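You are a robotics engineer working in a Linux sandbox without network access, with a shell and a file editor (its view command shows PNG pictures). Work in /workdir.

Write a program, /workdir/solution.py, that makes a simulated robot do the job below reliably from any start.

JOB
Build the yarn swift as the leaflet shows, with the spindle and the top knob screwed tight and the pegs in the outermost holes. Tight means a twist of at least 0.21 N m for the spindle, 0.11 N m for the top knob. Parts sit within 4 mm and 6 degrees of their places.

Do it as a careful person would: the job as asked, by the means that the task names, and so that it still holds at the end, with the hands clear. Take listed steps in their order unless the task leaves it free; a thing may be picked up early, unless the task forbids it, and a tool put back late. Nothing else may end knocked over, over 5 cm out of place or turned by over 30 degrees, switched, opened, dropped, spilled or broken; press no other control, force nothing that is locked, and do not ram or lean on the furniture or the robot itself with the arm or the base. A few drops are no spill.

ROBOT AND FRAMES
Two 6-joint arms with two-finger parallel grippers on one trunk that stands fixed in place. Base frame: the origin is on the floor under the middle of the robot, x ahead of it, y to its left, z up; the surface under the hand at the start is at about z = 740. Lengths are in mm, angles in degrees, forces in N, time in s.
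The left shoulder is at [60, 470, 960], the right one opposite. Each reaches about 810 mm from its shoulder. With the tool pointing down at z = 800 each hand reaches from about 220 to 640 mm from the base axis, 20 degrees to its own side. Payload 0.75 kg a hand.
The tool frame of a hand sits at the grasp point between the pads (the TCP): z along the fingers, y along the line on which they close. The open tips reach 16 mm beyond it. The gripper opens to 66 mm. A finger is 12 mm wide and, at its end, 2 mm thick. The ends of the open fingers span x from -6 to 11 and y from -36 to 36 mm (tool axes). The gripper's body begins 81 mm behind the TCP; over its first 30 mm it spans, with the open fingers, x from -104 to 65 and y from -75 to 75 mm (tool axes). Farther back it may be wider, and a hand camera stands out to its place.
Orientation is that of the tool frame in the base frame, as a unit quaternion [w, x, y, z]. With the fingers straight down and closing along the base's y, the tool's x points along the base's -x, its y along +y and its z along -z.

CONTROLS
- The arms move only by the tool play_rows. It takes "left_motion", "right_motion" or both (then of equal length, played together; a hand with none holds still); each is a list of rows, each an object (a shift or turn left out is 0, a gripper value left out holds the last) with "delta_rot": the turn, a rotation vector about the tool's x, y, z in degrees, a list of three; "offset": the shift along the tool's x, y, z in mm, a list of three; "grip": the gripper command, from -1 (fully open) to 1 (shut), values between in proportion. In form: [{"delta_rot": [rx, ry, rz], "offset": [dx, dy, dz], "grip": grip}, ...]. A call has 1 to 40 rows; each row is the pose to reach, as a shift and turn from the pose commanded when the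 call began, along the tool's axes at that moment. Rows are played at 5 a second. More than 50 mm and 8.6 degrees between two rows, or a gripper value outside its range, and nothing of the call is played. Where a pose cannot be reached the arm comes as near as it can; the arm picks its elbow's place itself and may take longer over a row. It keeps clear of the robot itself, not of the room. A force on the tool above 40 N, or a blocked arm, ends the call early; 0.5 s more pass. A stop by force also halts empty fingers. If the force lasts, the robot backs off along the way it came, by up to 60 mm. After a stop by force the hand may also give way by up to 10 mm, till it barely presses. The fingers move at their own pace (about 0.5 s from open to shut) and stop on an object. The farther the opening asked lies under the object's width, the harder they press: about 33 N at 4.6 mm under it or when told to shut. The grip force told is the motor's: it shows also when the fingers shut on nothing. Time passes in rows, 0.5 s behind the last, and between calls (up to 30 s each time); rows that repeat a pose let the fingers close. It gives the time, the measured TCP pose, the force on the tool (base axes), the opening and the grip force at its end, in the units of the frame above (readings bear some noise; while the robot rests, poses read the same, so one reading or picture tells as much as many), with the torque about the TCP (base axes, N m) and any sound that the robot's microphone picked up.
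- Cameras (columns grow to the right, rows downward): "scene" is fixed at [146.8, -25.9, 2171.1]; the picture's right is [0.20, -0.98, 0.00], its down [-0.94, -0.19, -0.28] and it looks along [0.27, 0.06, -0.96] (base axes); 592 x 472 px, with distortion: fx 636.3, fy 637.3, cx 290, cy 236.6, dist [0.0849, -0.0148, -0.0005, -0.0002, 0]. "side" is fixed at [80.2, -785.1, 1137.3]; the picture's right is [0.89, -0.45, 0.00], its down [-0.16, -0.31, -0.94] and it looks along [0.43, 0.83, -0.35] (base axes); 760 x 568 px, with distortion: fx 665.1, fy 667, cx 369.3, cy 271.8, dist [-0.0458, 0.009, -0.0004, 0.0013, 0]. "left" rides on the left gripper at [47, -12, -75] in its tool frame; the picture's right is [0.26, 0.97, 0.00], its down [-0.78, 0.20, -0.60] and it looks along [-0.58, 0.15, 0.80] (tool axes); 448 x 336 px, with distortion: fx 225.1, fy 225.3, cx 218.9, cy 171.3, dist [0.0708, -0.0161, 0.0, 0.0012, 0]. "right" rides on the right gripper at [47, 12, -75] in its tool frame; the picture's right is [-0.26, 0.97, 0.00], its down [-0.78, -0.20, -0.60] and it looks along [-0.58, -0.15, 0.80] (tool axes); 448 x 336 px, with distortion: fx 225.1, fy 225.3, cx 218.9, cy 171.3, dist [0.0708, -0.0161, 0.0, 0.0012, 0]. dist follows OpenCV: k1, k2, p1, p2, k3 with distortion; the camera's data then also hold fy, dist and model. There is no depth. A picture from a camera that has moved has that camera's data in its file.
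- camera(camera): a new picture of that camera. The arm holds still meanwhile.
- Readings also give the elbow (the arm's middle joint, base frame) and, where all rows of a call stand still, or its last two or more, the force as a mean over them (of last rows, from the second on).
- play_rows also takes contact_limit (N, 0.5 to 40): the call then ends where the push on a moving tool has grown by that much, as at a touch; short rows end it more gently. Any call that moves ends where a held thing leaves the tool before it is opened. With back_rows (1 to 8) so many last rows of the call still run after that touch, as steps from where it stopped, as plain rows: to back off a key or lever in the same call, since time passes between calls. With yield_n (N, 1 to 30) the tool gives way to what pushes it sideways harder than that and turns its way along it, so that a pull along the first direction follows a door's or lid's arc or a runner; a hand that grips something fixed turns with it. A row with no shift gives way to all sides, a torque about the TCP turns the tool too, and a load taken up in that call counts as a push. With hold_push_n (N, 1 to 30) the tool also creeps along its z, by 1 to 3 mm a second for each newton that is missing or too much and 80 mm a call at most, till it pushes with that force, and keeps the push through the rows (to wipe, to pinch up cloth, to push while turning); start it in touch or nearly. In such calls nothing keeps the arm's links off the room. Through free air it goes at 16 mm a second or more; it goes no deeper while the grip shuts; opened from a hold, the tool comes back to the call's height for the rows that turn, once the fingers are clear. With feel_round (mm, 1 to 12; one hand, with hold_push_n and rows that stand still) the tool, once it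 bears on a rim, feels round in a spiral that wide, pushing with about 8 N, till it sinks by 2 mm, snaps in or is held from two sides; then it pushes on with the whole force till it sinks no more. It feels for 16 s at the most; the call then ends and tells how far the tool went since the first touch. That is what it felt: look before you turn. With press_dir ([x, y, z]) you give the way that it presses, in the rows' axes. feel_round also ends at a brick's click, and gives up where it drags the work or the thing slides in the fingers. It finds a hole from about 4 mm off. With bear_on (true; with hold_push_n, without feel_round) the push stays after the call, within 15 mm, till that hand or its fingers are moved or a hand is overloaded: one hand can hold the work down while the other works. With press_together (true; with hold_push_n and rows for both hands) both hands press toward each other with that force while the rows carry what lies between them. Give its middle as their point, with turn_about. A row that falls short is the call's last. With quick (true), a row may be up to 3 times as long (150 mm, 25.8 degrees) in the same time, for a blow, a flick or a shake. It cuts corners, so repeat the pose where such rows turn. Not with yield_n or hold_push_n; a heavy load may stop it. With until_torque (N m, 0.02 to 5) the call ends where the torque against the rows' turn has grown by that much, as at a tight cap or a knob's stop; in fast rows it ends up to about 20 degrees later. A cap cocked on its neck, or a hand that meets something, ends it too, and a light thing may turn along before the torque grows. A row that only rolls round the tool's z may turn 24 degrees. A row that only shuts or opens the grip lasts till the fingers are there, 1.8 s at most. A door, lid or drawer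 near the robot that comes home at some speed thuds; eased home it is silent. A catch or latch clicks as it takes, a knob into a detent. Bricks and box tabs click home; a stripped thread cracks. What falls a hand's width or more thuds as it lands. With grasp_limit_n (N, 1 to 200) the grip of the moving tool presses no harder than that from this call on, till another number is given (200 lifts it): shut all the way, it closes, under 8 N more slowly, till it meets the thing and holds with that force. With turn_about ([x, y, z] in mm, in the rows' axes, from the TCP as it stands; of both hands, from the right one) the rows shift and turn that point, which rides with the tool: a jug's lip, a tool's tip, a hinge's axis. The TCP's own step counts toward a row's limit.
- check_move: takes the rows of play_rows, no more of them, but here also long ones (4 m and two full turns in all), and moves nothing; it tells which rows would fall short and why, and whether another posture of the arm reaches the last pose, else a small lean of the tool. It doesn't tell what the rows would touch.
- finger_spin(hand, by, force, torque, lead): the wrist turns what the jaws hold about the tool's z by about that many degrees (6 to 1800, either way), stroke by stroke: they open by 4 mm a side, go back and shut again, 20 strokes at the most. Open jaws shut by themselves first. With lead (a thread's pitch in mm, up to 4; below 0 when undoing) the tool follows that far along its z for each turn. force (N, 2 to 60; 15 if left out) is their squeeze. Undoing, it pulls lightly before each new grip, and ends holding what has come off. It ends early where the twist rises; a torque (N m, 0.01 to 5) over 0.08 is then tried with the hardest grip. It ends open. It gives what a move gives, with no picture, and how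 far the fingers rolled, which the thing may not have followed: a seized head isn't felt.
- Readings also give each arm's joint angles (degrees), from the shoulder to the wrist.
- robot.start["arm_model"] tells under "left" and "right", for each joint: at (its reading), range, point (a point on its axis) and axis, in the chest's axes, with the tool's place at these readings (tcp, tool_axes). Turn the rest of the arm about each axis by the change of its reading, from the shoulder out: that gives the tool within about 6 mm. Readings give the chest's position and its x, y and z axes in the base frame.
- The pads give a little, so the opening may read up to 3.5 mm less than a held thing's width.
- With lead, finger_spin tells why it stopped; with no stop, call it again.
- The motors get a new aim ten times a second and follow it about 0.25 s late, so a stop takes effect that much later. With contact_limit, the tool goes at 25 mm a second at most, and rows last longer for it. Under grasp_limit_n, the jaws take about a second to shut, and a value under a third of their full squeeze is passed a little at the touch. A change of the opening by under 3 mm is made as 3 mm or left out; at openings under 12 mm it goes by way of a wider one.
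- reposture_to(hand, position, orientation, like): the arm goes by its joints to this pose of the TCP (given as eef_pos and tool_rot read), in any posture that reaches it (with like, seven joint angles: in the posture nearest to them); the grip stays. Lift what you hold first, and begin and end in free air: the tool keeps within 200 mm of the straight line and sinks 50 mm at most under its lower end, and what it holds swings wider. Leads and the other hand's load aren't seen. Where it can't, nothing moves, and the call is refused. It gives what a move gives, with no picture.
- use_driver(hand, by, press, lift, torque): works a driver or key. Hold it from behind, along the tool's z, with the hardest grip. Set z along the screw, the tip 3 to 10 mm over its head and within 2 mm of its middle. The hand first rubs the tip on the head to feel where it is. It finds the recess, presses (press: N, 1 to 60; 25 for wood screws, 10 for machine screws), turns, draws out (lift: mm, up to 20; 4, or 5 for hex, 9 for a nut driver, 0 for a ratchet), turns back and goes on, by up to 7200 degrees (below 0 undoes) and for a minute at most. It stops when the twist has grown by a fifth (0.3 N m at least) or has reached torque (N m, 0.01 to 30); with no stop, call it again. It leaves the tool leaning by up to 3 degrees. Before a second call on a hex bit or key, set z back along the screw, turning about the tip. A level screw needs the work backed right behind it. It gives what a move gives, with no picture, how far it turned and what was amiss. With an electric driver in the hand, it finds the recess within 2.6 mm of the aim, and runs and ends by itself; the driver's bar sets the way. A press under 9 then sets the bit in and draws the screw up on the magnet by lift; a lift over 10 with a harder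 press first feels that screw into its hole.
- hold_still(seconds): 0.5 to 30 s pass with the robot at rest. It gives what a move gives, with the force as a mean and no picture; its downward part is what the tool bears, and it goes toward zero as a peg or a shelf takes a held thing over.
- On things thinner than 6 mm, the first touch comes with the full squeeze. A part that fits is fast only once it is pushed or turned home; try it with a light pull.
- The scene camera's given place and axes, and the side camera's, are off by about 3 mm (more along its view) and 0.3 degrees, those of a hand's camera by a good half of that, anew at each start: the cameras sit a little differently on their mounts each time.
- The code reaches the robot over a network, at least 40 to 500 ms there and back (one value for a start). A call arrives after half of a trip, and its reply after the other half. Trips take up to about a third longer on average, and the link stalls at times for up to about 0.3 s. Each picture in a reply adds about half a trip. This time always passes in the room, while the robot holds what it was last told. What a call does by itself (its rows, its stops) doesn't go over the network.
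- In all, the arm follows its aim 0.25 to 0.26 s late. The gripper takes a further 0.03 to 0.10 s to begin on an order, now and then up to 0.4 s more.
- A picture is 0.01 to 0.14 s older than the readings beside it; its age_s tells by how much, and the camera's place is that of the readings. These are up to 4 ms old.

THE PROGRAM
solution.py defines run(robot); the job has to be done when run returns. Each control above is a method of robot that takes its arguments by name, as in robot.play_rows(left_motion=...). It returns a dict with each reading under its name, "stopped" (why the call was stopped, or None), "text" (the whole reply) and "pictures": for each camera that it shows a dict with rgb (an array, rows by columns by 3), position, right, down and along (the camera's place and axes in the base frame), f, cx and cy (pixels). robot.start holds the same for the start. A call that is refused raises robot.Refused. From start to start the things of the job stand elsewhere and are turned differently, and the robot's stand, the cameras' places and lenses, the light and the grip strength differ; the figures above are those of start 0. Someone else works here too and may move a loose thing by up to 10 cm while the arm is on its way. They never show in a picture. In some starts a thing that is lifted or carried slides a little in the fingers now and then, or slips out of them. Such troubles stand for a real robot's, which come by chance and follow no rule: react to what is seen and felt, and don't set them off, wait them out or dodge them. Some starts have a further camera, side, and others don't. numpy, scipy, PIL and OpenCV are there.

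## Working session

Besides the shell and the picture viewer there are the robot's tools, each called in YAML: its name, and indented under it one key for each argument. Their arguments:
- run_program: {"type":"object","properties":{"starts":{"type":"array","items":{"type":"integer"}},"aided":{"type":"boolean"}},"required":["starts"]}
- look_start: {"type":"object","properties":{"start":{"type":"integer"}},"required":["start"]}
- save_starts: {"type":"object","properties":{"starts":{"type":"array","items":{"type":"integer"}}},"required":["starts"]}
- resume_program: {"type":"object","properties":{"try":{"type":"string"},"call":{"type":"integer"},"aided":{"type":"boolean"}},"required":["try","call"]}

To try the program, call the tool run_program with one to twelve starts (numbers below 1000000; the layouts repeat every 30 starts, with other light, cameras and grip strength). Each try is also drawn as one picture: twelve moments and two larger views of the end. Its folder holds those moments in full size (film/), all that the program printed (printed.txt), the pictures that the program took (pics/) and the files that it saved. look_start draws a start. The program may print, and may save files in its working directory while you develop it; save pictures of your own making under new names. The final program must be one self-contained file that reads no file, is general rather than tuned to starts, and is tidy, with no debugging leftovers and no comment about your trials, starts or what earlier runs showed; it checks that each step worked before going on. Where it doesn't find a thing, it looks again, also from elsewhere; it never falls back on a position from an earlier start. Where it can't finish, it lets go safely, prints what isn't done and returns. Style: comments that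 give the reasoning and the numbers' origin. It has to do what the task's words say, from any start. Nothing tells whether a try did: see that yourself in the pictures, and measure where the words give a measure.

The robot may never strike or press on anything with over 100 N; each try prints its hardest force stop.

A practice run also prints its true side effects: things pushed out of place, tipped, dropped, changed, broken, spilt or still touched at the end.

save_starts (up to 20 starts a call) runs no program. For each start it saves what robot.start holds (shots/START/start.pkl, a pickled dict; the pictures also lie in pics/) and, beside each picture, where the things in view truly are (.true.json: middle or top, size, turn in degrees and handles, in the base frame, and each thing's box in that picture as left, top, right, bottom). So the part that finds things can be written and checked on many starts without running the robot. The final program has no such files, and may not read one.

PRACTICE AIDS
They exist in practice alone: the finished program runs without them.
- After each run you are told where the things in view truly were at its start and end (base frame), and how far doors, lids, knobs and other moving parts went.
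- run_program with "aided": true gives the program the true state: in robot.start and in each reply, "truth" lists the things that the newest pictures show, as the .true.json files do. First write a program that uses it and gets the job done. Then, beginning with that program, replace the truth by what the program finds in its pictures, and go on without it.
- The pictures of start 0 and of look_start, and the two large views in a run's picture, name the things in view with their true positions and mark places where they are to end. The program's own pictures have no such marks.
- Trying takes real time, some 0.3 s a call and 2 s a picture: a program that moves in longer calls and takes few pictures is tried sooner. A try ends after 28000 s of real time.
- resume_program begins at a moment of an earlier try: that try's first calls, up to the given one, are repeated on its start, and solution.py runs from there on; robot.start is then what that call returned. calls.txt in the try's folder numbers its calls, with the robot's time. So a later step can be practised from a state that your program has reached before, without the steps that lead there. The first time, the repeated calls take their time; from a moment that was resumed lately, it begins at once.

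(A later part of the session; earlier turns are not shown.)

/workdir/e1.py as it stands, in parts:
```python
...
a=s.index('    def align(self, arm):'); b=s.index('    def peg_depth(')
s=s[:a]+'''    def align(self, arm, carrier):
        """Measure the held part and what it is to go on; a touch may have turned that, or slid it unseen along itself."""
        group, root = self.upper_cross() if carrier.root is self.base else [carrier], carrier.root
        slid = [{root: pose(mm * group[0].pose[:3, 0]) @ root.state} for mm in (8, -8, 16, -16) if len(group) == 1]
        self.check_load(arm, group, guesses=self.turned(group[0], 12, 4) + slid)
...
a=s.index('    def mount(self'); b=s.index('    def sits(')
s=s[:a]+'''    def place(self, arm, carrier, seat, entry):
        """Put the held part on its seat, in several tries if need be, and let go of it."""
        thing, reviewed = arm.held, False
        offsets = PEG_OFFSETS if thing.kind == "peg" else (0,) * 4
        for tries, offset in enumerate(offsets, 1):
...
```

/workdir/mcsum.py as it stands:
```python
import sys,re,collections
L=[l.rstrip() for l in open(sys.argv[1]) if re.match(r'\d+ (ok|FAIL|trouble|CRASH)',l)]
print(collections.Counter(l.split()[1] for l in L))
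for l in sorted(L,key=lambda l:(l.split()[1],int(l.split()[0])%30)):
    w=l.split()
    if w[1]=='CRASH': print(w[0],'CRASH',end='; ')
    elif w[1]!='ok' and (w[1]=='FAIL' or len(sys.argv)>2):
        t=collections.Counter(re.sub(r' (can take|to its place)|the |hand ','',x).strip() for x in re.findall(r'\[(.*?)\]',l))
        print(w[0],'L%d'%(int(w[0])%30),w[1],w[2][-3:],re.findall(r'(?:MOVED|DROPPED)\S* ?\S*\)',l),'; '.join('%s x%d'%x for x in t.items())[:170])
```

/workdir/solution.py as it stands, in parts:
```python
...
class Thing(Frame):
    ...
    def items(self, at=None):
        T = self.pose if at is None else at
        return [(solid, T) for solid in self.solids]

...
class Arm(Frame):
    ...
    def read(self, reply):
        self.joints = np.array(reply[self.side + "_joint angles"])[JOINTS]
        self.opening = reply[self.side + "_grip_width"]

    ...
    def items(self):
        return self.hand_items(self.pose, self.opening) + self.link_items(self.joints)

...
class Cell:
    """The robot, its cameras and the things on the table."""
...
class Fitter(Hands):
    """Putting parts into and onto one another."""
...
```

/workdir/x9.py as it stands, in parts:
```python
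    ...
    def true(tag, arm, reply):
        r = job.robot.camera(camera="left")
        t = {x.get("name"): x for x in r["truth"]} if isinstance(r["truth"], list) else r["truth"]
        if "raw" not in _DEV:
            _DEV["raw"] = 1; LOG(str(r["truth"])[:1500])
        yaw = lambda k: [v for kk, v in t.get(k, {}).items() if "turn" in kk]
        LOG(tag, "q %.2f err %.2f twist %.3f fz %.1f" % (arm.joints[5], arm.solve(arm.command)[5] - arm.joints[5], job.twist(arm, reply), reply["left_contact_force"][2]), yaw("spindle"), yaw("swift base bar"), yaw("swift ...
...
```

run_program:
  starts: [142,143,144,145,146,147,148,149,150,151,152,153]

```text
start 142: the program ran to its end; ended at 1293 s after 761 calls; force stops 0; side effects: none; picture: runs/041_start142/film.png
truly, at the start (base frame, mm): swift base bar middle [551.0, 21.0, 752.0], turned 9.0 degrees; swift foot bar middle [503.0, 232.0, 752.0], turned -170.0 degrees; spacer middle [628.0, 319.0, 750.0], turned -20.0 degrees; thick washer middle [599.0, -95.0, 744.0], turned -171.0 degrees; swift arm middle [355.0, -138.0, 749.0], turned -89.0 degrees; swift arm middle [312.0, 292.0, 749.0], turned -89.0 degrees; thick washer middle [434.0, -119.0, 744.0], turned 169.0 degrees; yarn peg middle [546.0, -163.0, 807.0], turned -88.0 degrees; yarn peg middle [548.0, -211.0, 807.0], turned -88.0 degrees; yarn peg middle [549.0, -259.0, 807.0], turned -88.0 degrees; yarn peg middle [551.0, -307.0, 807.0], turned -88.0 degrees; spindle middle [539.0, 495.0, 755.0], turned 165.0 degrees; top knob middle [467.0, 355.0, 752.0], turned 17.0 degrees; spindle block middle [518.0, 440.0, 754.0], turned -90.0 degrees; peg block middle [548.0, -235.0, 755.0], turned -88.0 degrees
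truly, at the end (base frame, mm): swift base bar middle [509.0, 141.0, 752.0], turned -2.0 degrees; swift foot bar middle [509.0, 141.0, 752.0], turned 88.0 degrees; spacer middle [509.0, 141.0, 796.0], turned -42.0 degrees; thick washer middle [509.0, 142.0, 810.0], turned -79.0 degrees; swift arm middle [508.0, 142.0, 823.0], turned 82.0 degrees; swift arm middle [508.0, 142.0, 823.0], turned 171.0 degrees; thick washer middle [509.0, 142.0, 836.0], turned -136.0 degrees; yarn peg middle [484.0, -38.0, 876.0], turned -68.0 degrees; yarn peg middle [329.0, 169.0, 876.0], turned -126.0 degrees; yarn peg middle [532.0, 321.0, 876.0], turned 140.0 degrees; yarn peg middle [687.0, 115.0, 876.0], turned 115.0 degrees; spindle middle [509.0, 141.0, 798.0], turned 4.0 degrees; top knob middle [509.0, 141.0, 853.0], turned 79.0 degrees; cork brake ring middle [378.0, -630.0, 744.0], turned -90.0 degrees; cork brake ring middle [408.0, -550.0, 744.0], turned -90.0 degrees; yarn guide post middle [508.0, -640.0, 808.0], turned -90.0 degrees
The swift is built.

start 143: the program ran to its end; ended at 1242 s after 673 calls; force stops 0; side effects: none; picture: runs/041_start143/film.png
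truly, at the start (base frame, mm): swift base bar middle [442.0, 4.0, 752.0], turned -14.0 degrees; swift foot bar middle [393.0, 302.0, 752.0], turned -83.0 degrees; spacer middle [486.0, 158.0, 750.0], turned 98.0 degrees; thick washer middle [543.0, -238.0, 744.0], turned 42.0 degrees; swift arm middle [249.0, -151.0, 749.0], turned -89.0 degrees; swift arm middle [291.0, 309.0, 749.0], turned -88.0 degrees; thick washer middle [510.0, 398.0, 744.0], turned -143.0 degrees; yarn peg middle [437.0, -147.0, 807.0], turned -103.0 degrees; yarn peg middle [426.0, -194.0, 807.0], turned -103.0 degrees; yarn peg middle [415.0, -240.0, 807.0], turned -103.0 degrees; yarn peg middle [404.0, -287.0, 807.0], turned -103.0 degrees; spindle middle [365.0, 576.0, 755.0], turned -29.0 degrees; top knob middle [555.0, 166.0, 752.0], turned 100.0 degrees; peg block middle [420.0, -217.0, 755.0], turned -103.0 degrees; leaflet middle [701.0, 66.0, 873.0], turned -92.0 degrees; spindle block middle [468.0, 490.0, 754.0], turned -90.0 degrees
truly, at the end (base frame, mm): swift base bar middle [421.0, 83.0, 752.0], turned 9.0 degrees; swift foot bar middle [421.0, 83.0, 752.0], turned -81.0 degrees; spacer middle [422.0, 82.0, 796.0], turned 94.0 degrees; thick washer middle [421.0, 83.0, 836.0], turned -150.0 degrees; swift arm middle [422.0, 83.0, 823.0], turned 94.0 degrees; swift arm middle [422.0, 83.0, 823.0], turned -177.0 degrees; thick washer middle [421.0, 83.0, 810.0], turned -18.0 degrees; yarn peg middle [435.0, -97.0, 876.0], turned -101.0 degrees; yarn peg middle [241.0, 73.0, 876.0], turned -177.0 degrees; yarn peg middle [602.0, 92.0, 876.0], turned 125.0 degrees; yarn peg middle [409.0, 263.0, 876.0], turned 95.0 degrees; spindle middle [421.0, 83.0, 798.0], turned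 52.0 degrees; top knob middle [421.0, 83.0, 853.0], turned 119.0 degrees; cork brake ring middle [328.0, -580.0, 744.0], turned -90.0 degrees; yarn guide post middle [458.0, -590.0, 808.0], turned -90.0 degrees; cork brake ring middle [358.0, -500.0, 744.0], turned -90.0 degrees
The swift is built.

start 144: the program ran to its end; ended at 1492 s after 921 calls; force stops 0; side effects: none; picture: runs/041_start144/film.png
truly, at the start (base frame, mm): swift base bar middle [504.0, 113.0, 752.0], turned -88.0 degrees; swift foot bar middle [626.0, 356.0, 752.0], turned 0.0 degrees; spacer middle [562.0, 154.0, 750.0], turned 14.0 degrees; thick washer middle [625.0, -124.0, 744.0], turned 171.0 degrees; swift arm middle [400.0, -112.0, 749.0], turned -91.0 degrees; swift arm middle [297.0, 294.0, 749.0], turned 85.0 degrees; thick washer middle [444.0, 353.0, 744.0], turned -154.0 degrees; yarn peg middle [552.0, -102.0, 807.0], turned -111.0 degrees; yarn peg middle [535.0, -147.0, 807.0], turned -111.0 degrees; yarn peg middle [518.0, -191.0, 807.0], turned -111.0 degrees; yarn peg middle [501.0, -236.0, 807.0], turned -111.0 degrees; spindle middle [622.0, 226.0, 755.0], turned 92.0 degrees; top knob middle [433.0, 299.0, 752.0], turned -3.0 degrees; yarn guide post middle [508.0, -590.0, 808.0], turned -90.0 degrees; cork brake ring middle [378.0, -580.0, 744.0], turned -90.0 degrees; cork brake ring middle [408.0, -500.0, 744.0], turned -90.0 degrees
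truly, at the end (base frame, mm): swift base bar middle [494.0, 154.0, 752.0], turned -101.0 degrees; swift foot bar middle [494.0, 154.0, 752.0], turned -11.0 degrees; spacer middle [494.0, 154.0, 796.0], turned -20.0 degrees; thick washer middle [494.0, 154.0, 836.0], turned 64.0 degrees; swift arm middle [494.0, 154.0, 823.0], turned -138.0 degrees; swift arm middle [494.0, 154.0, 823.0], turned 133.0 degrees; thick washer middle [494.0, 154.0, 810.0], turned 118.0 degrees; yarn peg middle [360.0, 33.0, 876.0], turned -94.0 degrees; yarn peg middle [617.0, 21.0, 876.0], turned 11.0 degrees; yarn peg middle [628.0, 275.0, 876.0], turned 100.0 degrees; yarn peg middle [371.0, 287.0, 876.0], turned 175.0 degrees; spindle middle [494.0, 154.0, 798.0], turned 166.0 degrees; top knob middle [494.0, 154.0, 853.0], turned -21.0 degrees; cork brake ring middle [378.0, -580.0, 744.0], turned -90.0 degrees; yarn guide post middle [508.0, -590.0, 808.0], turned -90.0 degrees; cork brake ring middle [408.0, -500.0, 744.0], turned -90.0 degrees
The swift is built.

start 145: the program ran to its end; ended at 1388 s after 816 calls; force stops 0; side effects: none; picture: runs/041_start145/film.png
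truly, at the start (base frame, mm): swift base bar middle [471.0, 91.0, 752.0], turned -13.0 degrees; swift foot bar middle [303.0, 326.0, 752.0], turned -91.0 degrees; spacer middle [473.0, 188.0, 750.0], turned 68.0 degrees; thick washer middle [434.0, -29.0, 744.0], turned 135.0 degrees; swift arm middle [215.0, -205.0, 749.0], turned -88.0 degrees; swift arm middle [227.0, 249.0, 749.0], turned -94.0 degrees; thick washer middle [619.0, 201.0, 744.0], turned 61.0 degrees; yarn peg middle [356.0, -193.0, 807.0], turned -101.0 degrees; yarn peg middle [347.0, -240.0, 807.0], turned -101.0 degrees; yarn peg middle [339.0, -287.0, 807.0], turned -101.0 degrees; yarn peg middle [330.0, -335.0, 807.0], turned -101.0 degrees; spindle middle [466.0, 291.0, 755.0], turned -53.0 degrees; top knob middle [561.0, 376.0, 752.0], turned 19.0 degrees; spindle block middle [418.0, 440.0, 754.0], turned -90.0 degrees; peg block middle [343.0, -264.0, 755.0], turned -101.0 degrees; leaflet middle [735.0, -58.0, 873.0], turned -89.0 degrees
truly, at the end (base frame, mm): swift base bar middle [419.0, 124.0, 752.0], turned 27.0 degrees; swift foot bar middle [419.0, 124.0, 752.0], turned -62.0 degrees; spacer middle [419.0, 124.0, 796.0], turned 59.0 degrees; thick washer middle [419.0, 124.0, 810.0], turned -49.0 degrees; swift arm middle [419.0, 124.0, 823.0], turned 124.0 degrees; swift arm middle [419.0, 124.0, 823.0], turned -145.0 degrees; thick washer middle [419.0, 124.0, 836.0], turned -159.0 degrees; yarn peg middle [270.0, 22.0, 876.0], turned -86.0 degrees; yarn peg middle [520.0, -26.0, 876.0], turned 19.0 degrees; yarn peg middle [568.0, 227.0, 876.0], turned 111.0 degrees; yarn peg middle [318.0, 274.0, 876.0], turned 168.0 degrees; spindle middle [419.0, 124.0, 798.0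], turned 9.0 degrees; top knob middle [419.0, 124.0, 853.0], turned -12.0 degrees; yarn guide post middle [408.0, -640.0, 808.0], turned -90.0 degrees; cork brake ring middle [278.0, -630.0, 744.0], turned -90.0 degrees; steel rod middle [486.0, -578.0, 836.0], turned -90.0 degrees
The swift is built.

start 146: the program ran to its end; ended at 1646 s after 788 calls; force stops 0; side effects: none; picture: runs/041_start146/film.png
truly, at the start (base frame, mm): swift base bar middle [388.0, -6.0, 752.0], turned -72.0 degrees; swift foot bar middle [364.0, 279.0, 752.0], turned 94.0 degrees; spacer middle [580.0, 150.0, 750.0], turned -5.0 degrees; thick washer middle [453.0, -186.0, 744.0], turned -54.0 degrees; swift arm middle [267.0, -253.0, 749.0], turned -91.0 degrees; swift arm middle [262.0, 208.0, 749.0], turned 95.0 degrees; thick washer middle [569.0, -16.0, 744.0], turned -121.0 degrees; yarn peg middle [400.0, -279.0, 807.0], turned -69.0 degrees; yarn peg middle [417.0, -324.0, 807.0], turned -69.0 degrees; yarn peg middle [434.0, -368.0, 807.0], turned -69.0 degrees; yarn peg middle [452.0, -413.0, 807.0], turned -69.0 degrees; spindle middle [534.0, 296.0, 755.0], turned -134.0 degrees; top knob middle [522.0, 94.0, 752.0], turned 165.0 degrees; peg block middle [426.0, -346.0, 755.0], turned -69.0 degrees; steel rod middle [536.0, -528.0, 836.0], turned -90.0 degrees; cork brake ring middle [328.0, -520.0, 744.0], turned -90.0 degrees
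truly, at the end (base frame, mm): swift base bar middle [445.0, 133.0, 752.0], turned 40.0 degrees; swift foot bar middle [445.0, 133.0, 752.0], turned 130.0 degrees; spacer middle [445.0, 133.0, 796.0], turned -37.0 degrees; thick washer middle [445.0, 133.0, 836.0], turned -7.0 degrees; swift arm middle [445.0, 133.0, 823.0], turned 67.0 degrees; swift arm middle [445.0, 133.0, 823.0], turned 156.0 degrees; thick washer middle [444.0, 133.0, 810.0], turned 75.0 degrees; yarn peg middle [373.0, -33.0, 876.0], turned -48.0 degrees; yarn peg middle [279.0, 205.0, 876.0], turned -127.0 degrees; yarn peg middle [518.0, 301.0, 876.0], turned 145.0 degrees; yarn peg middle [611.0, 60.0, 876.0], turned 91.0 degrees; spindle middle [445.0, 133.0, 798.0], turned 10.0 degrees; top knob middle [445.0, 133.0, 853.0], turned 156.0 degrees; cork brake ring middle [328.0, -680.0, 744.0], turned -90.0 degrees; cork brake ring middle [358.0, -600.0, 744.0], turned -90.0 degrees; yarn guide post middle [458.0, -690.0, 808.0], turned -90.0 degrees
The swift is built.

start 147: the program ran to its end; ended at 1477 s after 782 calls; force stops 0; side effects: none; picture: runs/041_start147/film.png
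truly, at the start (base frame, mm): swift base bar middle [442.0, 87.0, 752.0], turned -86.0 degrees; swift foot bar middle [357.0, 368.0, 752.0], turned -95.0 degrees; spacer middle [485.0, 322.0, 750.0], turned -157.0 degrees; thick washer middle [557.0, -84.0, 744.0], turned 28.0 degrees; swift arm middle [324.0, -124.0, 749.0], turned 95.0 degrees; swift arm middle [269.0, 307.0, 749.0], turned -84.0 degrees; thick washer middle [564.0, 96.0, 744.0], turned -88.0 degrees; yarn peg middle [417.0, -104.0, 807.0], turned -69.0 degrees; yarn peg middle [435.0, -149.0, 807.0], turned -69.0 degrees; yarn peg middle [452.0, -194.0, 807.0], turned -69.0 degrees; yarn peg middle [469.0, -238.0, 807.0], turned -69.0 degrees; spindle middle [568.0, 168.0, 755.0], turned 30.0 degrees; top knob middle [376.0, 132.0, 752.0], turned 172.0 degrees; peg block middle [443.0, -171.0, 755.0], turned -69.0 degrees; cork brake ring middle [328.0, -420.0, 744.0], turned -90.0 degrees; steel rod middle [536.0, -428.0, 836.0], turned -90.0 degrees
truly, at the end (base frame, mm): swift base bar middle [454.0, 241.0, 752.0], turned -88.0 degrees; swift foot bar middle [454.0, 241.0, 752.0], turned 2.0 degrees; spacer middle [454.0, 241.0, 796.0], turned -177.0 degrees; thick washer middle [454.0, 241.0, 836.0], turned 163.0 degrees; swift arm middle [454.0, 241.0, 823.0], turned 149.0 degrees; swift arm middle [454.0, 241.0, 823.0], turned 59.0 degrees; thick washer middle [454.0, 241.0, 810.0], turned -57.0 degrees; yarn peg middle [360.0, 86.0, 876.0], turned -61.0 degrees; yarn peg middle [299.0, 335.0, 876.0], turned -135.0 degrees; yarn peg middle [548.0, 396.0, 876.0], turned 137.0 degrees; yarn peg middle [609.0, 148.0, 876.0], turned 47.0 degrees; spindle middle [454.0, 241.0, 798.0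], turned -159.0 degrees; top knob middle [454.0, 241.0, 853.0], turned -166.0 degrees; cork brake ring middle [328.0, -580.0, 744.0], turned -90.0 degrees; yarn guide post middle [458.0, -590.0, 808.0], turned -90.0 degrees; cork brake ring middle [358.0, -500.0, 744.0], turned -90.0 degrees
The swift is built.

start 148: the program ran to its end; ended at 1415 s after 763 calls; force stops 0; side effects: none; picture: runs/041_start148/film.png
truly, at the start (base frame, mm): swift base bar middle [598.0, -155.0, 752.0], turned -93.0 degrees; swift foot bar middle [453.0, 102.0, 752.0], turned 151.0 degrees; spacer middle [413.0, 231.0, 750.0], turned -139.0 degrees; thick washer middle [391.0, -44.0, 744.0], turned -11.0 degrees; swift arm middle [270.0, -211.0, 749.0], turned 92.0 degrees; swift arm middle [285.0, 216.0, 749.0], turned -90.0 degrees; thick washer middle [227.0, 51.0, 744.0], turned -9.0 degrees; yarn peg middle [513.0, -211.0, 807.0], turned -95.0 degrees; yarn peg middle [509.0, -259.0, 807.0], turned -95.0 degrees; yarn peg middle [505.0, -307.0, 807.0], turned -95.0 degrees; yarn peg middle [501.0, -355.0, 807.0], turned -95.0 degrees; spindle middle [514.0, 239.0, 755.0], turned 31.0 degrees; top knob middle [565.0, 335.0, 752.0], turned -58.0 degrees; peg block middle [507.0, -283.0, 755.0], turned -95.0 degrees; spindle block middle [468.0, 390.0, 754.0], turned -90.0 degrees; steel rod middle [536.0, -528.0, 836.0], turned -90.0 degrees
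truly, at the end (base frame, mm): swift base bar middle [469.0, 187.0, 752.0], turned -29.0 degrees; swift foot bar middle [469.0, 186.0, 752.0], turned 61.0 degrees; spacer middle [469.0, 186.0, 796.0], turned -124.0 degrees; thick washer middle [469.0, 186.0, 810.0], turned 55.0 degrees; swift arm middle [469.0, 186.0, 823.0], turned -124.0 degrees; swift arm middle [469.0, 186.0, 823.0], turned -34.0 degrees; thick washer middle [469.0, 186.0, 836.0], turned 152.0 degrees; yarn peg middle [369.0, 35.0, 876.0], turned -64.0 degrees; yarn peg middle [319.0, 288.0, 876.0], turned -169.0 degrees; yarn peg middle [569.0, 337.0, 876.0], turned 115.0 degrees; yarn peg middle [618.0, 84.0, 876.0], turned 44.0 degrees; spindle middle [469.0, 187.0, 798.0], turned 175.0 degrees; top knob middle [469.0, 187.0, 853.0], turned -66.0 degrees; cork brake ring middle [328.0, -680.0, 744.0], turned -90.0 degrees; yarn guide post middle [458.0, -690.0, 808.0], turned -90.0 degrees; cork brake ring middle [358.0, -600.0, 744.0], turned -90.0 degrees
The swift is built.

start 149: the program ran to its end; ended at 1318 s after 755 calls; force stops 0; side effects: none; picture: runs/041_start149/film.png
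truly, at the start (base frame, mm): swift base bar middle [593.0, 67.0, 752.0], turned 90.0 degrees; swift foot bar middle [366.0, 245.0, 752.0], turned -98.0 degrees; spacer middle [506.0, 167.0, 750.0], turned -98.0 degrees; thick washer middle [460.0, 69.0, 744.0], turned -36.0 degrees; swift arm middle [282.0, -254.0, 749.0], turned -96.0 degrees; swift arm middle [268.0, 277.0, 749.0], turned 84.0 degrees; thick washer middle [489.0, -91.0, 744.0], turned -33.0 degrees; yarn peg middle [519.0, -173.0, 807.0], turned -109.0 degrees; yarn peg middle [503.0, -218.0, 807.0], turned -109.0 degrees; yarn peg middle [488.0, -264.0, 807.0], turned -109.0 degrees; yarn peg middle [472.0, -309.0, 807.0], turned -109.0 degrees; spindle middle [542.0, 276.0, 755.0], turned 128.0 degrees; top knob middle [480.0, 11.0, 752.0], turned 102.0 degrees; peg block middle [496.0, -241.0, 755.0], turned -109.0 degrees
truly, at the end (base frame, mm): swift base bar middle [438.0, 127.0, 752.0], turned 69.0 degrees; swift foot bar middle [438.0, 127.0, 752.0], turned -21.0 degrees; spacer middle [437.0, 127.0, 796.0], turned -112.0 degrees; thick washer middle [437.0, 128.0, 810.0], turned 105.0 degrees; swift arm middle [437.0, 128.0, 823.0], turned 61.0 degrees; swift arm middle [437.0, 128.0, 823.0], turned -29.0 degrees; thick washer middle [438.0, 128.0, 836.0], turned 152.0 degrees; yarn peg middle [350.0, -31.0, 876.0], turned -74.0 degrees; yarn peg middle [279.0, 217.0, 876.0], turned 163.0 degrees; yarn peg middle [524.0, 286.0, 876.0], turned 73.0 degrees; yarn peg middle [595.0, 39.0, 876.0], turned 27.0 degrees; spindle middle [438.0, 127.0, 798.0], turned 157.0 degrees; top knob middle [438.0, 127.0, 853.0], turned 59.0 degrees; cork brake ring middle [328.0, -680.0, 744.0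], turned -90.0 degrees; yarn guide post middle [458.0, -690.0, 808.0], turned -90.0 degrees; cork brake ring middle [358.0, -600.0, 744.0], turned -90.0 degrees
The swift is built.

start 150: the program ran to its end; ended at 1582 s after 743 calls; force stops 0; side effects: none; picture: runs/041_start150/film.png
truly, at the start (base frame, mm): swift base bar middle [537.0, -28.0, 752.0], turned -5.0 degrees; swift foot bar middle [411.0, 321.0, 752.0], turned -95.0 degrees; spacer middle [605.0, 277.0, 750.0], turned -145.0 degrees; thick washer middle [575.0, -128.0, 744.0], turned -133.0 degrees; swift arm middle [320.0, -199.0, 749.0], turned -97.0 degrees; swift arm middle [315.0, 267.0, 749.0], turned -92.0 degrees; thick washer middle [477.0, 124.0, 744.0], turned 101.0 degrees; yarn peg middle [486.0, -227.0, 807.0], turned -100.0 degrees; yarn peg middle [478.0, -274.0, 807.0], turned -100.0 degrees; yarn peg middle [470.0, -321.0, 807.0], turned -100.0 degrees; yarn peg middle [462.0, -369.0, 807.0], turned -100.0 degrees; spindle middle [685.0, 126.0, 755.0], turned -85.0 degrees; top knob middle [514.0, 465.0, 752.0], turned -21.0 degrees; peg block middle [474.0, -298.0, 755.0], turned -100.0 degrees; spindle block middle [518.0, 390.0, 754.0], turned -90.0 degrees; cork brake ring middle [378.0, -520.0, 744.0], turned -90.0 degrees
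truly, at the end (base frame, mm): swift base bar middle [501.0, 124.0, 752.0], turned 46.0 degrees; swift foot bar middle [501.0, 124.0, 752.0], turned -43.0 degrees; spacer middle [501.0, 124.0, 796.0], turned 171.0 degrees; thick washer middle [501.0, 124.0, 836.0], turned -23.0 degrees; swift arm middle [500.0, 124.0, 823.0], turned 68.0 degrees; swift arm middle [500.0, 124.0, 823.0], turned 157.0 degrees; thick washer middle [500.0, 124.0, 810.0], turned -159.0 degrees; yarn peg middle [433.0, -44.0, 876.0], turned -81.0 degrees; yarn peg middle [333.0, 193.0, 876.0], turned -170.0 degrees; yarn peg middle [567.0, 292.0, 876.0], turned 128.0 degrees; yarn peg middle [667.0, 54.0, 876.0], turned 97.0 degrees; spindle middle [501.0, 124.0, 798.0], turned 116.0 degrees; top knob middle [501.0, 124.0, 853.0], turned -1.0 degrees; cork brake ring middle [378.0, -680.0, 744.0], turned -90.0 degrees; cork brake ring middle [408.0, -600.0, 744.0], turned -90.0 degrees; cork brake ring middle [378.0, -520.0, 744.0], turned -90.0 degrees
The swift is built.

start 151: the program ran to its end; ended at 1483 s after 828 calls; force stops 0; side effects: none; picture: runs/041_start151/film.png
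truly, at the start (base frame, mm): swift base bar middle [433.0, -24.0, 752.0], turned 29.0 degrees; swift foot bar middle [416.0, 364.0, 752.0], turned -80.0 degrees; spacer middle [468.0, 108.0, 750.0], turned 108.0 degrees; thick washer middle [317.0, -185.0, 744.0], turned 71.0 degrees; swift arm middle [616.0, -179.0, 749.0], turned -93.0 degrees; swift arm middle [313.0, 297.0, 749.0], turned -93.0 degrees; thick washer middle [591.0, 269.0, 744.0], turned -142.0 degrees; yarn peg middle [497.0, -207.0, 807.0], turned -93.0 degrees; yarn peg middle [494.0, -255.0, 807.0], turned -93.0 degrees; yarn peg middle [491.0, -303.0, 807.0], turned -93.0 degrees; yarn peg middle [488.0, -351.0, 807.0], turned -93.0 degrees; spindle middle [647.0, 246.0, 755.0], turned 73.0 degrees; top knob middle [616.0, 132.0, 752.0], turned -4.0 degrees; peg block middle [493.0, -279.0, 755.0], turned -93.0 degrees; cork brake ring middle [378.0, -470.0, 744.0], turned -90.0 degrees; steel rod middle [586.0, -478.0, 836.0], turned -90.0 degrees
truly, at the end (base frame, mm): swift base bar middle [435.0, 57.0, 752.0], turned 19.0 degrees; swift foot bar middle [435.0, 57.0, 752.0], turned -71.0 degrees; spacer middle [436.0, 57.0, 796.0], turned 110.0 degrees; thick washer middle [435.0, 57.0, 836.0], turned -114.0 degrees; swift arm middle [435.0, 57.0, 823.0], turned 100.0 degrees; swift arm middle [435.0, 57.0, 823.0], turned -170.0 degrees; thick washer middle [436.0, 57.0, 810.0], turned 43.0 degrees; yarn peg middle [257.0, 25.0, 876.0], turned -34.0 degrees; yarn peg middle [467.0, -121.0, 876.0], turned 23.0 degrees; yarn peg middle [613.0, 89.0, 876.0], turned 145.0 degrees; yarn peg middle [403.0, 236.0, 876.0], turned 159.0 degrees; spindle middle [435.0, 57.0, 798.0],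 turned 171.0 degrees; top knob middle [435.0, 57.0, 853.0], turned -28.0 degrees; cork brake ring middle [378.0, -630.0, 744.0], turned -90.0 degrees; cork brake ring middle [408.0, -550.0, 744.0], turned -90.0 degrees; yarn guide post middle [508.0, -640.0, 808.0], turned -90.0 degrees
The swift is built.

start 152: the program ran to its end; ended at 1531 s after 804 calls; force stops 0; side effects: none; picture: runs/041_start152/film.png
truly, at the start (base frame, mm): swift base bar middle [557.0, -288.0, 752.0], turned 106.0 degrees; swift foot bar middle [318.0, 297.0, 752.0], turned -88.0 degrees; spacer middle [497.0, 165.0, 750.0], turned -15.0 degrees; thick washer middle [403.0, 55.0, 744.0], turned 42.0 degrees; swift arm middle [260.0, -295.0, 749.0], turned -87.0 degrees; swift arm middle [207.0, 187.0, 749.0], turned -89.0 degrees; thick washer middle [271.0, 59.0, 744.0], turned 60.0 degrees; yarn peg middle [390.0, -228.0, 807.0], turned -98.0 degrees; yarn peg middle [384.0, -276.0, 807.0], turned -98.0 degrees; yarn peg middle [377.0, -324.0, 807.0], turned -98.0 degrees; yarn peg middle [371.0, -371.0, 807.0], turned -98.0 degrees; spindle middle [519.0, 17.0, 755.0], turned 87.0 degrees; top knob middle [501.0, -88.0, 752.0], turned -54.0 degrees; peg block middle [380.0, -300.0, 755.0], turned -98.0 degrees; steel rod middle [486.0, -578.0, 836.0], turned -90.0 degrees; spindle block middle [418.0, 340.0, 754.0], turned -90.0 degrees
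truly, at the end (base frame, mm): swift base bar middle [409.0, 154.0, 752.0], turned 88.0 degrees; swift foot bar middle [409.0, 154.0, 752.0], turned -2.0 degrees; spacer middle [409.0, 154.0, 796.0], turned -40.0 degrees; thick washer middle [409.0, 154.0, 836.0], turned 155.0 degrees; swift arm middle [408.0, 154.0, 823.0], turned 156.0 degrees; swift arm middle [408.0, 154.0, 823.0], turned 65.0 degrees; thick washer middle [408.0, 154.0, 810.0], turned 98.0 degrees; yarn peg middle [330.0, -9.0, 876.0], turned -70.0 degrees; yarn peg middle [244.0, 229.0, 876.0], turned -160.0 degrees; yarn peg middle [486.0, 318.0, 876.0], turned 110.0 degrees; yarn peg middle [573.0, 79.0, 876.0], turned 66.0 degrees; spindle middle [409.0, 154.0, 798.0], turned -169.0 degrees; top knob middle [409.0, 154.0, 853.0], turned -10.0 degrees; steel rod middle [486.0, -628.0, 836.0], turned -90.0 degrees; steel rod middle [486.0, -678.0, 836.0], turned -90.0 degrees; yarn guide post middle [408.0, -740.0, 808.0], turned -90.0 degrees
The swift is built.

start 153: the program ran to its end; ended at 1277 s after 724 calls; force stops 0; side effects: none; picture: runs/041_start153/film.png
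truly, at the start (base frame, mm): swift base bar middle [458.0, 289.0, 752.0], turned -90.0 degrees; swift foot bar middle [366.0, 305.0, 752.0], turned 91.0 degrees; spacer middle [511.0, 100.0, 750.0], turned 42.0 degrees; thick washer middle [590.0, -79.0, 744.0], turned -142.0 degrees; swift arm middle [362.0, -174.0, 749.0], turned -90.0 degrees; swift arm middle [250.0, 247.0, 749.0], turned -92.0 degrees; thick washer middle [611.0, 210.0, 744.0], turned -94.0 degrees; yarn peg middle [435.0, -100.0, 807.0], turned -64.0 degrees; yarn peg middle [456.0, -143.0, 807.0], turned -64.0 degrees; yarn peg middle [477.0, -187.0, 807.0], turned -64.0 degrees; yarn peg middle [498.0, -230.0, 807.0], turned -64.0 degrees; spindle middle [612.0, 497.0, 755.0], turned -73.0 degrees; top knob middle [330.0, 473.0, 752.0], turned -140.0 degrees; peg block middle [467.0, -165.0, 755.0], turned -64.0 degrees; spindle block middle [468.0, 490.0, 754.0], turned -90.0 degrees
truly, at the end (base frame, mm): swift base bar middle [439.0, 197.0, 752.0], turned -92.0 degrees; swift foot bar middle [439.0, 197.0, 752.0], turned 179.0 degrees; spacer middle [439.0, 197.0, 796.0], turned 25.0 degrees; thick washer middle [439.0, 198.0, 836.0], turned -86.0 degrees; swift arm middle [439.0, 198.0, 823.0], turned 156.0 degrees; swift arm middle [439.0, 198.0, 823.0], turned 66.0 degrees; thick washer middle [439.0, 198.0, 810.0], turned 22.0 degrees; yarn peg middle [365.0, 33.0, 876.0], turned -39.0 degrees; yarn peg middle [273.0, 271.0, 876.0], turned -130.0 degrees; yarn peg middle [512.0, 363.0, 876.0], turned 145.0 degrees; yarn peg middle [604.0, 125.0, 876.0], turned 99.0 degrees; spindle middle [439.0, 197.0, 798.0], turned -29.0 degrees; top knob middle [439.0, 197.0, 853.0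], turned 124.0 degrees; cork brake ring middle [328.0, -580.0, 744.0], turned -90.0 degrees; yarn guide post middle [458.0, -590.0, 808.0], turned -90.0 degrees; cork brake ring middle [358.0, -500.0, 744.0], turned -90.0 degrees
The swift is built.
```

```bash
cd /workdir; ls runs/041_start142 | head; ls runs/041_start142/film | tail -4; sed -n '1,6p;200,204p' runs/041_start142/calls.txt | cut -c1-300; head -30 replay.py | cut -c1-200; python3 mcsum.py mc/c11e.txt all; md5sum solution.py final_v2.py
```

```text
calls.txt
film
film.png
pics
printed.txt
solution.py
08_877s.png
09_1040s.png
10_1223s.png
11_1293s.png
1 4.2 s play_rows
2 8.2 s play_rows
3 8.3 s camera
4 20.1 s play_rows
5 20.1 s camera
6 23.4 s play_rows
200 315.6 s play_rows
201 315.6 s camera
202 318.4 s play_rows
203 318.5 s camera
204 320.1 s play_rows
"""Offline: feed a run's recorded replies to the current lib. usage: replay.py rundir [statefile [first call of the record]]"""
import sys,pickle,os,shutil,lib,re
def records(d):
    f=open(d+'/calls.pkl','rb'); out=[]
    while True:
        try: out.append(pickle.load(f))
        except EOFError: return out
class Replay:
    Refused=RuntimeError
    def __init__(s,d):
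        r=records(d); s.start,s.calls,s.i=r[0],r[1:],0
        s.first=int(re.findall(r'^\[(\d+) ',open(d+'/log.txt').read(),re.M)[-1])-len(s.calls)
    def __getattr__(s,name):
        def f(**kw):
            if s.i>=len(s.calls): raise SystemExit('end of record')
            n,k,r=s.calls[s.i]; s.i+=1; lib._DEV['calls']+=1; lib._DEV['n']=0; lib._DEV['clock']=r.get('clock',lib._DEV['clock'])
            if n!=name or k.get('camera')!=kw.get('camera'): raise SystemExit('diverged at %d: %s vs %s'%(lib._DEV['calls'],n,name))
            return r
        return f
def fresh():
    shutil.rmtree('/workdir/off',ignore_errors=True); os.makedirs('/workdir/off'); lib._DEV['dir']='/workdir/off'
def load(d,state):
    """The job as it was saved, with a robot that replays from there."""
    R=Replay(d); job=lib.LOAD(R,d+'/'+state,lib.Job); R.i=lib._DEV['calls']-R.first
    return job
def step(job):
    for thing,screwing in job.to_do()[:1]:
        if screwing: job.screw(thing,*lib.THREADS[thing.kind])
        elif thing is job.base: job.lay_base()
        else: job.put_on(thing)
Counter({'ok': 90})
4477529d14b7737520e646f15128b1d7  solution.py
4477529d14b7737520e646f15128b1d7  final_v2.py
```

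```bash
cd /workdir; printf 'def run(robot):\n    robot.camera(camera="scene")\n    robot.camera(camera="left")\n' > solution.py; grep -nE "tight at|SAVED (spacer|peg)_|present" runs/040_start140/log.txt | cut -c1-90 | head -14
```

```text
196:[248 547] tight at 4.85
199:[251 555] SAVED spacer_251 after call 251
326:[377 773] present light arm 2.91 30
363:[422 846] present washer 4.58 0
428:[493 966] present knob 0.14 0
502:[606 1249] tight at 100.84
505:[609 1257] SAVED peg_609 after call 609
506:[609 1257] present peg 3.63 30
556:[667 1350] SAVED peg_667 after call 667
557:[667 1350] present peg 3.63 -75
622:[741 1481] SAVED peg_741 after call 741
623:[741 1481] present peg 2.53 0
651:[767 1524] SAVED peg_767 after call 767
652:[767 1524] present peg 3.03 0
```

resume_program:
  try: "040_start140"
  call: 251

```text
start 140: the program ran to its end; ended at 557 s after 2 calls; force stops 0; side effects: none; picture: runs/042_start140/film.png
truly, at the start (base frame, mm): swift base bar middle [598.0, 135.0, 752.0], turned -55.0 degrees; swift foot bar middle [420.0, 403.0, 752.0], turned -85.0 degrees; spacer middle [781.0, 436.0, 750.0], turned -116.0 degrees; thick washer middle [543.0, -59.0, 744.0], turned -123.0 degrees; swift arm middle [313.0, -95.0, 749.0], turned -95.0 degrees; swift arm middle [329.0, 422.0, 749.0], turned -91.0 degrees; thick washer middle [456.0, 188.0, 744.0], turned 76.0 degrees; yarn peg middle [403.0, -39.0, 807.0], turned -81.0 degrees; yarn peg middle [410.0, -86.0, 807.0], turned -81.0 degrees; yarn peg middle [418.0, -133.0, 807.0], turned -81.0 degrees; yarn peg middle [425.0, -181.0, 807.0], turned -81.0 degrees; spindle middle [556.0, 380.0, 755.0], turned 153.0 degrees; top knob middle [467.0, 105.0, 752.0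], turned -152.0 degrees; peg block middle [414.0, -110.0, 755.0], turned -81.0 degrees; cork brake ring middle [378.0, -370.0, 744.0], turned -90.0 degrees; steel rod middle [586.0, -378.0, 836.0], turned -90.0 degrees
truly, at the end (base frame, mm): swift base bar middle [488.0, 215.0, 752.0], turned 29.0 degrees; swift foot bar middle [488.0, 215.0, 752.0], turned -60.0 degrees; spacer middle [521.0, 451.0, 750.0], turned -21.0 degrees; thick washer middle [543.0, -59.0, 744.0], turned -123.0 degrees; swift arm middle [313.0, -95.0, 749.0], turned -95.0 degrees; swift arm middle [329.0, 422.0, 749.0], turned -91.0 degrees; thick washer middle [415.0, 53.0, 744.0], turned 46.0 degrees; yarn peg middle [403.0, -39.0, 807.0], turned -81.0 degrees; yarn peg middle [410.0, -86.0, 807.0], turned -81.0 degrees; yarn peg middle [418.0, -133.0, 807.0], turned -81.0 degrees; yarn peg middle [425.0, -181.0, 807.0], turned -81.0 degrees; spindle middle [488.0, 215.0, 798.0], turned -173.0 degrees; top knob middle [467.0, 105.0, 752.0], turned -152.0 degrees; cork brake ring middle [378.0, -530.0, 744.0], turned -90.0 degrees; yarn guide post middle [508.0, -540.0, 808.0], turned -90.0 degrees; cork brake ring middle [408.0, -450.0, 744.0], turned -90.0 degrees
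```

resume_program:
  try: "040_start140"
  call: 609

```text
start 140: the program ran to its end; ended at 1248 s after 2 calls; force stops 0; side effects: none; picture: runs/043_start140/film.png
truly, at the start (base frame, mm): swift base bar middle [598.0, 135.0, 752.0], turned -55.0 degrees; swift foot bar middle [420.0, 403.0, 752.0], turned -85.0 degrees; spacer middle [781.0, 436.0, 750.0], turned -116.0 degrees; thick washer middle [543.0, -59.0, 744.0], turned -123.0 degrees; swift arm middle [313.0, -95.0, 749.0], turned -95.0 degrees; swift arm middle [329.0, 422.0, 749.0], turned -91.0 degrees; thick washer middle [456.0, 188.0, 744.0], turned 76.0 degrees; yarn peg middle [403.0, -39.0, 807.0], turned -81.0 degrees; yarn peg middle [410.0, -86.0, 807.0], turned -81.0 degrees; yarn peg middle [418.0, -133.0, 807.0], turned -81.0 degrees; yarn peg middle [425.0, -181.0, 807.0], turned -81.0 degrees; spindle middle [556.0, 380.0, 755.0], turned 153.0 degrees; top knob middle [467.0, 105.0, 752.0], turned -152.0 degrees; peg block middle [414.0, -110.0, 755.0], turned -81.0 degrees; cork brake ring middle [378.0, -370.0, 744.0], turned -90.0 degrees; steel rod middle [586.0, -378.0, 836.0], turned -90.0 degrees
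truly, at the end (base frame, mm): swift base bar middle [491.0, 216.0, 752.0], turned 30.0 degrees; swift foot bar middle [491.0, 216.0, 752.0], turned -59.0 degrees; spacer middle [491.0, 216.0, 796.0], turned -22.0 degrees; thick washer middle [327.0, 9.0, 744.0], turned -123.0 degrees; swift arm middle [491.0, 216.0, 823.0], turned -1.0 degrees; swift arm middle [329.0, 422.0, 749.0], turned -91.0 degrees; thick washer middle [491.0, 216.0, 810.0], turned 61.0 degrees; yarn peg middle [403.0, -39.0, 807.0], turned -81.0 degrees; yarn peg middle [410.0, -86.0, 807.0], turned -81.0 degrees; yarn peg middle [418.0, -133.0, 807.0], turned -81.0 degrees; yarn peg middle [425.0, -181.0, 807.0], turned -81.0 degrees; spindle middle [491.0, 216.0, 798.0], turned -172.0 degrees; top knob middle [467.0, 105.0, 752.0], turned -152.0 degrees; leaflet middle [830.0, 152.0, 873.0], turned -93.0 degrees; cork brake ring middle [378.0, -530.0, 744.0], turned -90.0 degrees; yarn guide post middle [508.0, -540.0, 808.0], turned -90.0 degrees
```

```bash
cd /workdir; python3 - <<'E'
import json,glob
print(open(glob.glob('shots/*/pics/*scene*.true.json')[0]).read()[:500])
E
cp final_v2.py solution.py; cat >> solution.py <<'E'


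_call, _tighten, _seen = Cell.call, Fitter.tighten, {}
def _spy(self, control, **arguments):
    reply = _call(self, control, **arguments)
    if arguments.get("camera") == "scene" and self.part["spindle"].tight:
        truth = reply.get("truth") or []
        truth = truth.get("things", truth) if isinstance(truth, dict) else truth
        rows = [t for t in truth if any(k in str(t.get("name", t)) for k in ("base bar", "top knob")) or t.get("name") == "spindle"]
        print(int(reply.get("clock", 0)), "knob tight" * self.part["knob"].tight, [{k: v for k, v in t.items() if k == "name" or "turn" in k or "yaw" in k} for t in rows])
    return reply
def _twist(self, arm, reply, old=Fitter.twist):
    _seen.setdefault("t", []).append(round(float(old(self, arm, reply)), 2))
    return old(self, arm, reply)
def _tight(self, *a):
    r = _tighten(self, *a)
    print("tighten", a[1], r, _seen["t"][-4:])
    return r
Cell.call, Fitter.twist, Fitter.tighten = _spy, _twist, _tight
E
```

```text
{"time_s": 0.0, "things": [{"name": "swift base bar", "centre": [458.0, 289.0, 752.0], "size": [250.0, 44.0, 24.0], "yaw": -90.0, "tilt": 0, "foot_top_z": [740.0, 764.0], "box": [137, 173, 255, 240]}, {"name": "swift foot bar", "centre": [366.0, 305.0, 752.0], "size": [250.0, 44.0, 24.0], "yaw": 91.0, "tilt": 0, "foot_top_z": [740.0, 764.0], "box": [94, 224, 230, 281]}, {"name": "spacer", "centre": [511.0, 100.0, 750.0], "size": [26.0, 26.0, 20.0], "yaw": 42.0, "tilt": 0, "foot_top_z": [740.0, 7
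```

run_program:
  starts: [177,178]
  aided: true

```text
start 177: the program ran to its end; ended at 1413 s after 750 calls; force stops 0; side effects: none; picture: runs/044_start177/film.png
truly, at the start (base frame, mm): swift base bar middle [442.0, 87.0, 752.0], turned -86.0 degrees; swift foot bar middle [357.0, 368.0, 752.0], turned -95.0 degrees; spacer middle [485.0, 322.0, 750.0], turned -157.0 degrees; thick washer middle [557.0, -84.0, 744.0], turned 28.0 degrees; swift arm middle [324.0, -124.0, 749.0], turned 95.0 degrees; swift arm middle [269.0, 307.0, 749.0], turned -84.0 degrees; thick washer middle [564.0, 96.0, 744.0], turned -88.0 degrees; yarn peg middle [417.0, -104.0, 807.0], turned -69.0 degrees; yarn peg middle [435.0, -149.0, 807.0], turned -69.0 degrees; yarn peg middle [452.0, -194.0, 807.0], turned -69.0 degrees; yarn peg middle [469.0, -238.0, 807.0], turned -69.0 degrees; spindle middle [568.0, 168.0, 755.0], turned 30.0 degrees; top knob middle [376.0, 132.0, 752.0], turned 172.0 degrees; peg block middle [443.0, -171.0, 755.0], turned -69.0 degrees; cork brake ring middle [328.0, -420.0, 744.0], turned -90.0 degrees; steel rod middle [536.0, -428.0, 836.0], turned -90.0 degrees
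truly, at the end (base frame, mm): swift base bar middle [437.0, 237.0, 752.0], turned -91.0 degrees; swift foot bar middle [437.0, 237.0, 752.0], turned 0.0 degrees; spacer middle [437.0, 237.0, 796.0], turned -167.0 degrees; thick washer middle [437.0, 237.0, 836.0], turned 146.0 degrees; swift arm middle [437.0, 238.0, 823.0], turned 148.0 degrees; swift arm middle [437.0, 238.0, 823.0], turned 57.0 degrees; thick washer middle [437.0, 237.0, 810.0], turned -56.0 degrees; yarn peg middle [338.0, 86.0, 876.0], turned -62.0 degrees; yarn peg middle [284.0, 334.0, 876.0], turned -136.0 degrees; yarn peg middle [536.0, 389.0, 876.0], turned 113.0 degrees; yarn peg middle [590.0, 141.0, 876.0], turned 24.0 degrees; spindle middle [437.0, 237.0, 798.0], turned -162.0 degrees; top knob middle [437.0, 237.0, 853.0], turned 143.0 degrees; cork brake ring middle [328.0, -580.0, 744.0], turned -90.0 degrees; yarn guide post middle [458.0, -590.0, 808.0], turned -90.0 degrees; cork brake ring middle [358.0, -500.0, 744.0], turned -90.0 degrees
tighten 0.21 False [0.14, 0.18, 0.2, 0.05]
tighten 0.21 True [0.05, 0.18, 0.35, 0.34]
0  [{'name': 'swift base bar', 'yaw': -90.0}, {'name': 'spindle', 'yaw': -155.0}, {'name': 'top knob', 'yaw': 172.0}]
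0  [{'name': 'swift base bar', 'yaw': -90.0}, {'name': 'spindle', 'yaw': -156.0}, {'name': 'top knob', 'yaw': 172.0}]
0  [{'name': 'swift base bar', 'yaw': -90.0}, {'name': 'spindle', 'yaw': -156.0}, {'name': 'top knob', 'yaw': 172.0}]
0  [{'name': 'swift base bar', 'yaw': -90.0}, {'name': 'spindle', 'yaw': -156.0}, {'name': 'top knob', 'yaw': 172.0}]
0  [{'name': 'swift base bar', 'yaw': -90.0}, {'name': 'spindle', 'yaw': -156.0}, {'name': 'top knob', 'yaw': 172.0}]
0  [{'name': 'swift base bar', 'yaw': -90.0}, {'name': 'spindle', 'yaw': -156.0}, {'name': 'top knob', 'yaw': 172.0}]
0  [{'name': 'swift base bar', 'yaw': -90.0}, {'name': 'spindle', 'yaw': -156.0}, {'name': 'top knob', 'yaw': -8.0}]
tighten 0.11 True [0.08, 0.11, 0.19, 0.18]
0 knob tight [{'name': 'swift base bar', 'yaw': -91.0}, {'name': 'spindle', 'yaw': -162.0}, {'name': 'top knob', 'yaw': 143.0}]
0 knob tight [{'name': 'swift base bar', 'yaw': -91.0}, {'name': 'spindle', 'yaw': -162.0}, {'name': 'top knob', 'yaw': 143.0}]
0 knob tight [{'name': 'swift base bar', 'yaw': -91.0}, {'name': 'spindle', 'yaw': -162.0}, {'name': 'top knob', 'yaw': 143.0}]
0 knob tight [{'name': 'swift base bar', 'yaw': -91.0}, {'name': 'spindle', 'yaw': -162.0}, {'name': 'top knob', 'yaw': 143.0}]
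0 knob tight [{'name': 'swift base bar', 'yaw': -91.0}, {'name': 'spindle', 'yaw': -162.0}, {'name': 'top knob', 'yaw': 143.0}]
The swift is built.

start 178: the program ran to its end; ended at 299 s after 37 calls; force stops 0; side effects: none; picture: runs/044_start178/film.png
truly, at the start (base frame, mm): swift base bar middle [598.0, -155.0, 752.0], turned -93.0 degrees; swift foot bar middle [453.0, 102.0, 752.0], turned 151.0 degrees; spacer middle [413.0, 231.0, 750.0], turned -139.0 degrees; thick washer middle [391.0, -44.0, 744.0], turned -11.0 degrees; swift arm middle [270.0, -211.0, 749.0], turned 92.0 degrees; swift arm middle [285.0, 216.0, 749.0], turned -90.0 degrees; thick washer middle [227.0, 51.0, 744.0], turned -9.0 degrees; yarn peg middle [513.0, -211.0, 807.0], turned -95.0 degrees; yarn peg middle [509.0, -259.0, 807.0], turned -95.0 degrees; yarn peg middle [505.0, -307.0, 807.0], turned -95.0 degrees; yarn peg middle [501.0, -355.0, 807.0], turned -95.0 degrees; spindle middle [514.0, 239.0, 755.0], turned 31.0 degrees; top knob middle [565.0, 335.0, 752.0], turned -58.0 degrees; peg block middle [507.0, -283.0, 755.0], turned -95.0 degrees; spindle block middle [468.0, 390.0, 754.0], turned -90.0 degrees
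truly, at the end (base frame, mm): swift base bar middle [598.0, -155.0, 752.0], turned -93.0 degrees; swift foot bar middle [453.0, 102.0, 752.0], turned 151.0 degrees; spacer middle [413.0, 231.0, 750.0], turned -139.0 degrees; thick washer middle [391.0, -44.0, 744.0], turned -11.0 degrees; swift arm middle [270.0, -211.0, 749.0], turned 92.0 degrees; swift arm middle [285.0, 216.0, 749.0], turned -90.0 degrees; thick washer middle [227.0, 51.0, 744.0], turned -9.0 degrees; yarn peg middle [513.0, -211.0, 807.0], turned -95.0 degrees; yarn peg middle [509.0, -259.0, 807.0], turned -95.0 degrees; yarn peg middle [505.0, -307.0, 807.0], turned -95.0 degrees; yarn peg middle [501.0, -355.0, 807.0], turned -95.0 degrees; spindle middle [514.0, 239.0, 755.0], turned 31.0 degrees; top knob middle [565.0, 335.0, 752.0], turned -58.0 degrees; cork brake ring middle [328.0, -680.0, 744.0], turned -90.0 degrees; yarn guide post middle [458.0, -690.0, 808.0], turned -90.0 degrees; cork brake ring middle [358.0, -600.0, 744.0], turned -90.0 degrees
Stopped because there is no room for the swift. Not done: fit the base bar, fit the foot bar, fit the spindle, fit the spacer, fit the washer, fit the dark arm, fit the light arm, fit the washer, fit the knob, fit the peg, fit the peg, fit the peg, fit the peg.
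```

```bash
cd /workdir; python3 build.py dev_log.py; ls runs/044_start178/pics | head -8; python3 mont.py v/a.png 2 1 runs/044_start178/pics/003_scene.png runs/041_start148/pics/003_scene.png 2>&1 | tail -1; grep -n "def is_green" -A8 src/b_vision.py; grep -n "def chance" -A22 src/b_vision.py
```

```text
000_left.json
000_left.png
000_right.json
000_right.png
000_scene.json
000_scene.png
000_side.json
000_side.png
[ WARN:0@0.006] global loadsave.cpp:275 findDecoder imread_('runs/041_start148/pics/003_scene.png'): can't open/read file: check file path/integrity
18:def is_green(colours):
19-    red, green, blue = np.moveaxis(colours.astype(np.float32), -1, 0)
20-    return (green > 1.06 * red) & (green > 1.02 * blue) & (green > 60) & (blue > 0.65 * green)
21-
22-
23-def table_colour(rgb):
24-    """The colour of the well-lit part of the green table."""
25-    colours = cv2.blur(rgb, (5, 5))[::3, ::3]
26-    colours = colours[is_green(colours)]
78:    def chance(self, materials, rivals):
79-        """For each pixel, the chance that it shows one of the materials rather than a rival or something stray."""
80-        own = self.likely[list(materials)].sum(0)
81-        return own / (own + self.likely[list(rivals)].sum(0) + STRAY)
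82-
83-    def pixel(self, points):
84-        """Pixels of points given in the camera's frame."""
85-        x, y = np.moveaxis(points[..., :2] / np.maximum(points[..., 2:], 1e-3), -1, 0)
86-        k1, k2, p1, p2, k3 = self.dist
87-        r2 = np.minimum(x * x + y * y, 2.2)        # the lens polynomial holds only inside the picture
88-        gain = 1 + r2 * (k1 + r2 * (k2 + r2 * k3))
89-        return np.stack([x * gain + 2 * p1 * x * y + p2 * (r2 + 2 * x * x),
90-                         y * gain + 2 * p2 * x * y + p1 * (r2 + 2 * y * y)], -1) * self.focal + self.centre
91-
92-    def project(self, points):
93-        return self.pixel(apply(inverse(self.camera.pose), points))
94-
95-    def shows(self, pixels):
96-        return ((pixels > 3) & (pixels < self.size - 4)).all(-1)
97-
98-    def mask(self, items):
99-        """The pixels that posed solids cover."""
100-        image, to_camera = np.zeros(self.rgb.shape[:2], np.uint8), inverse(self.camera.pose)
```

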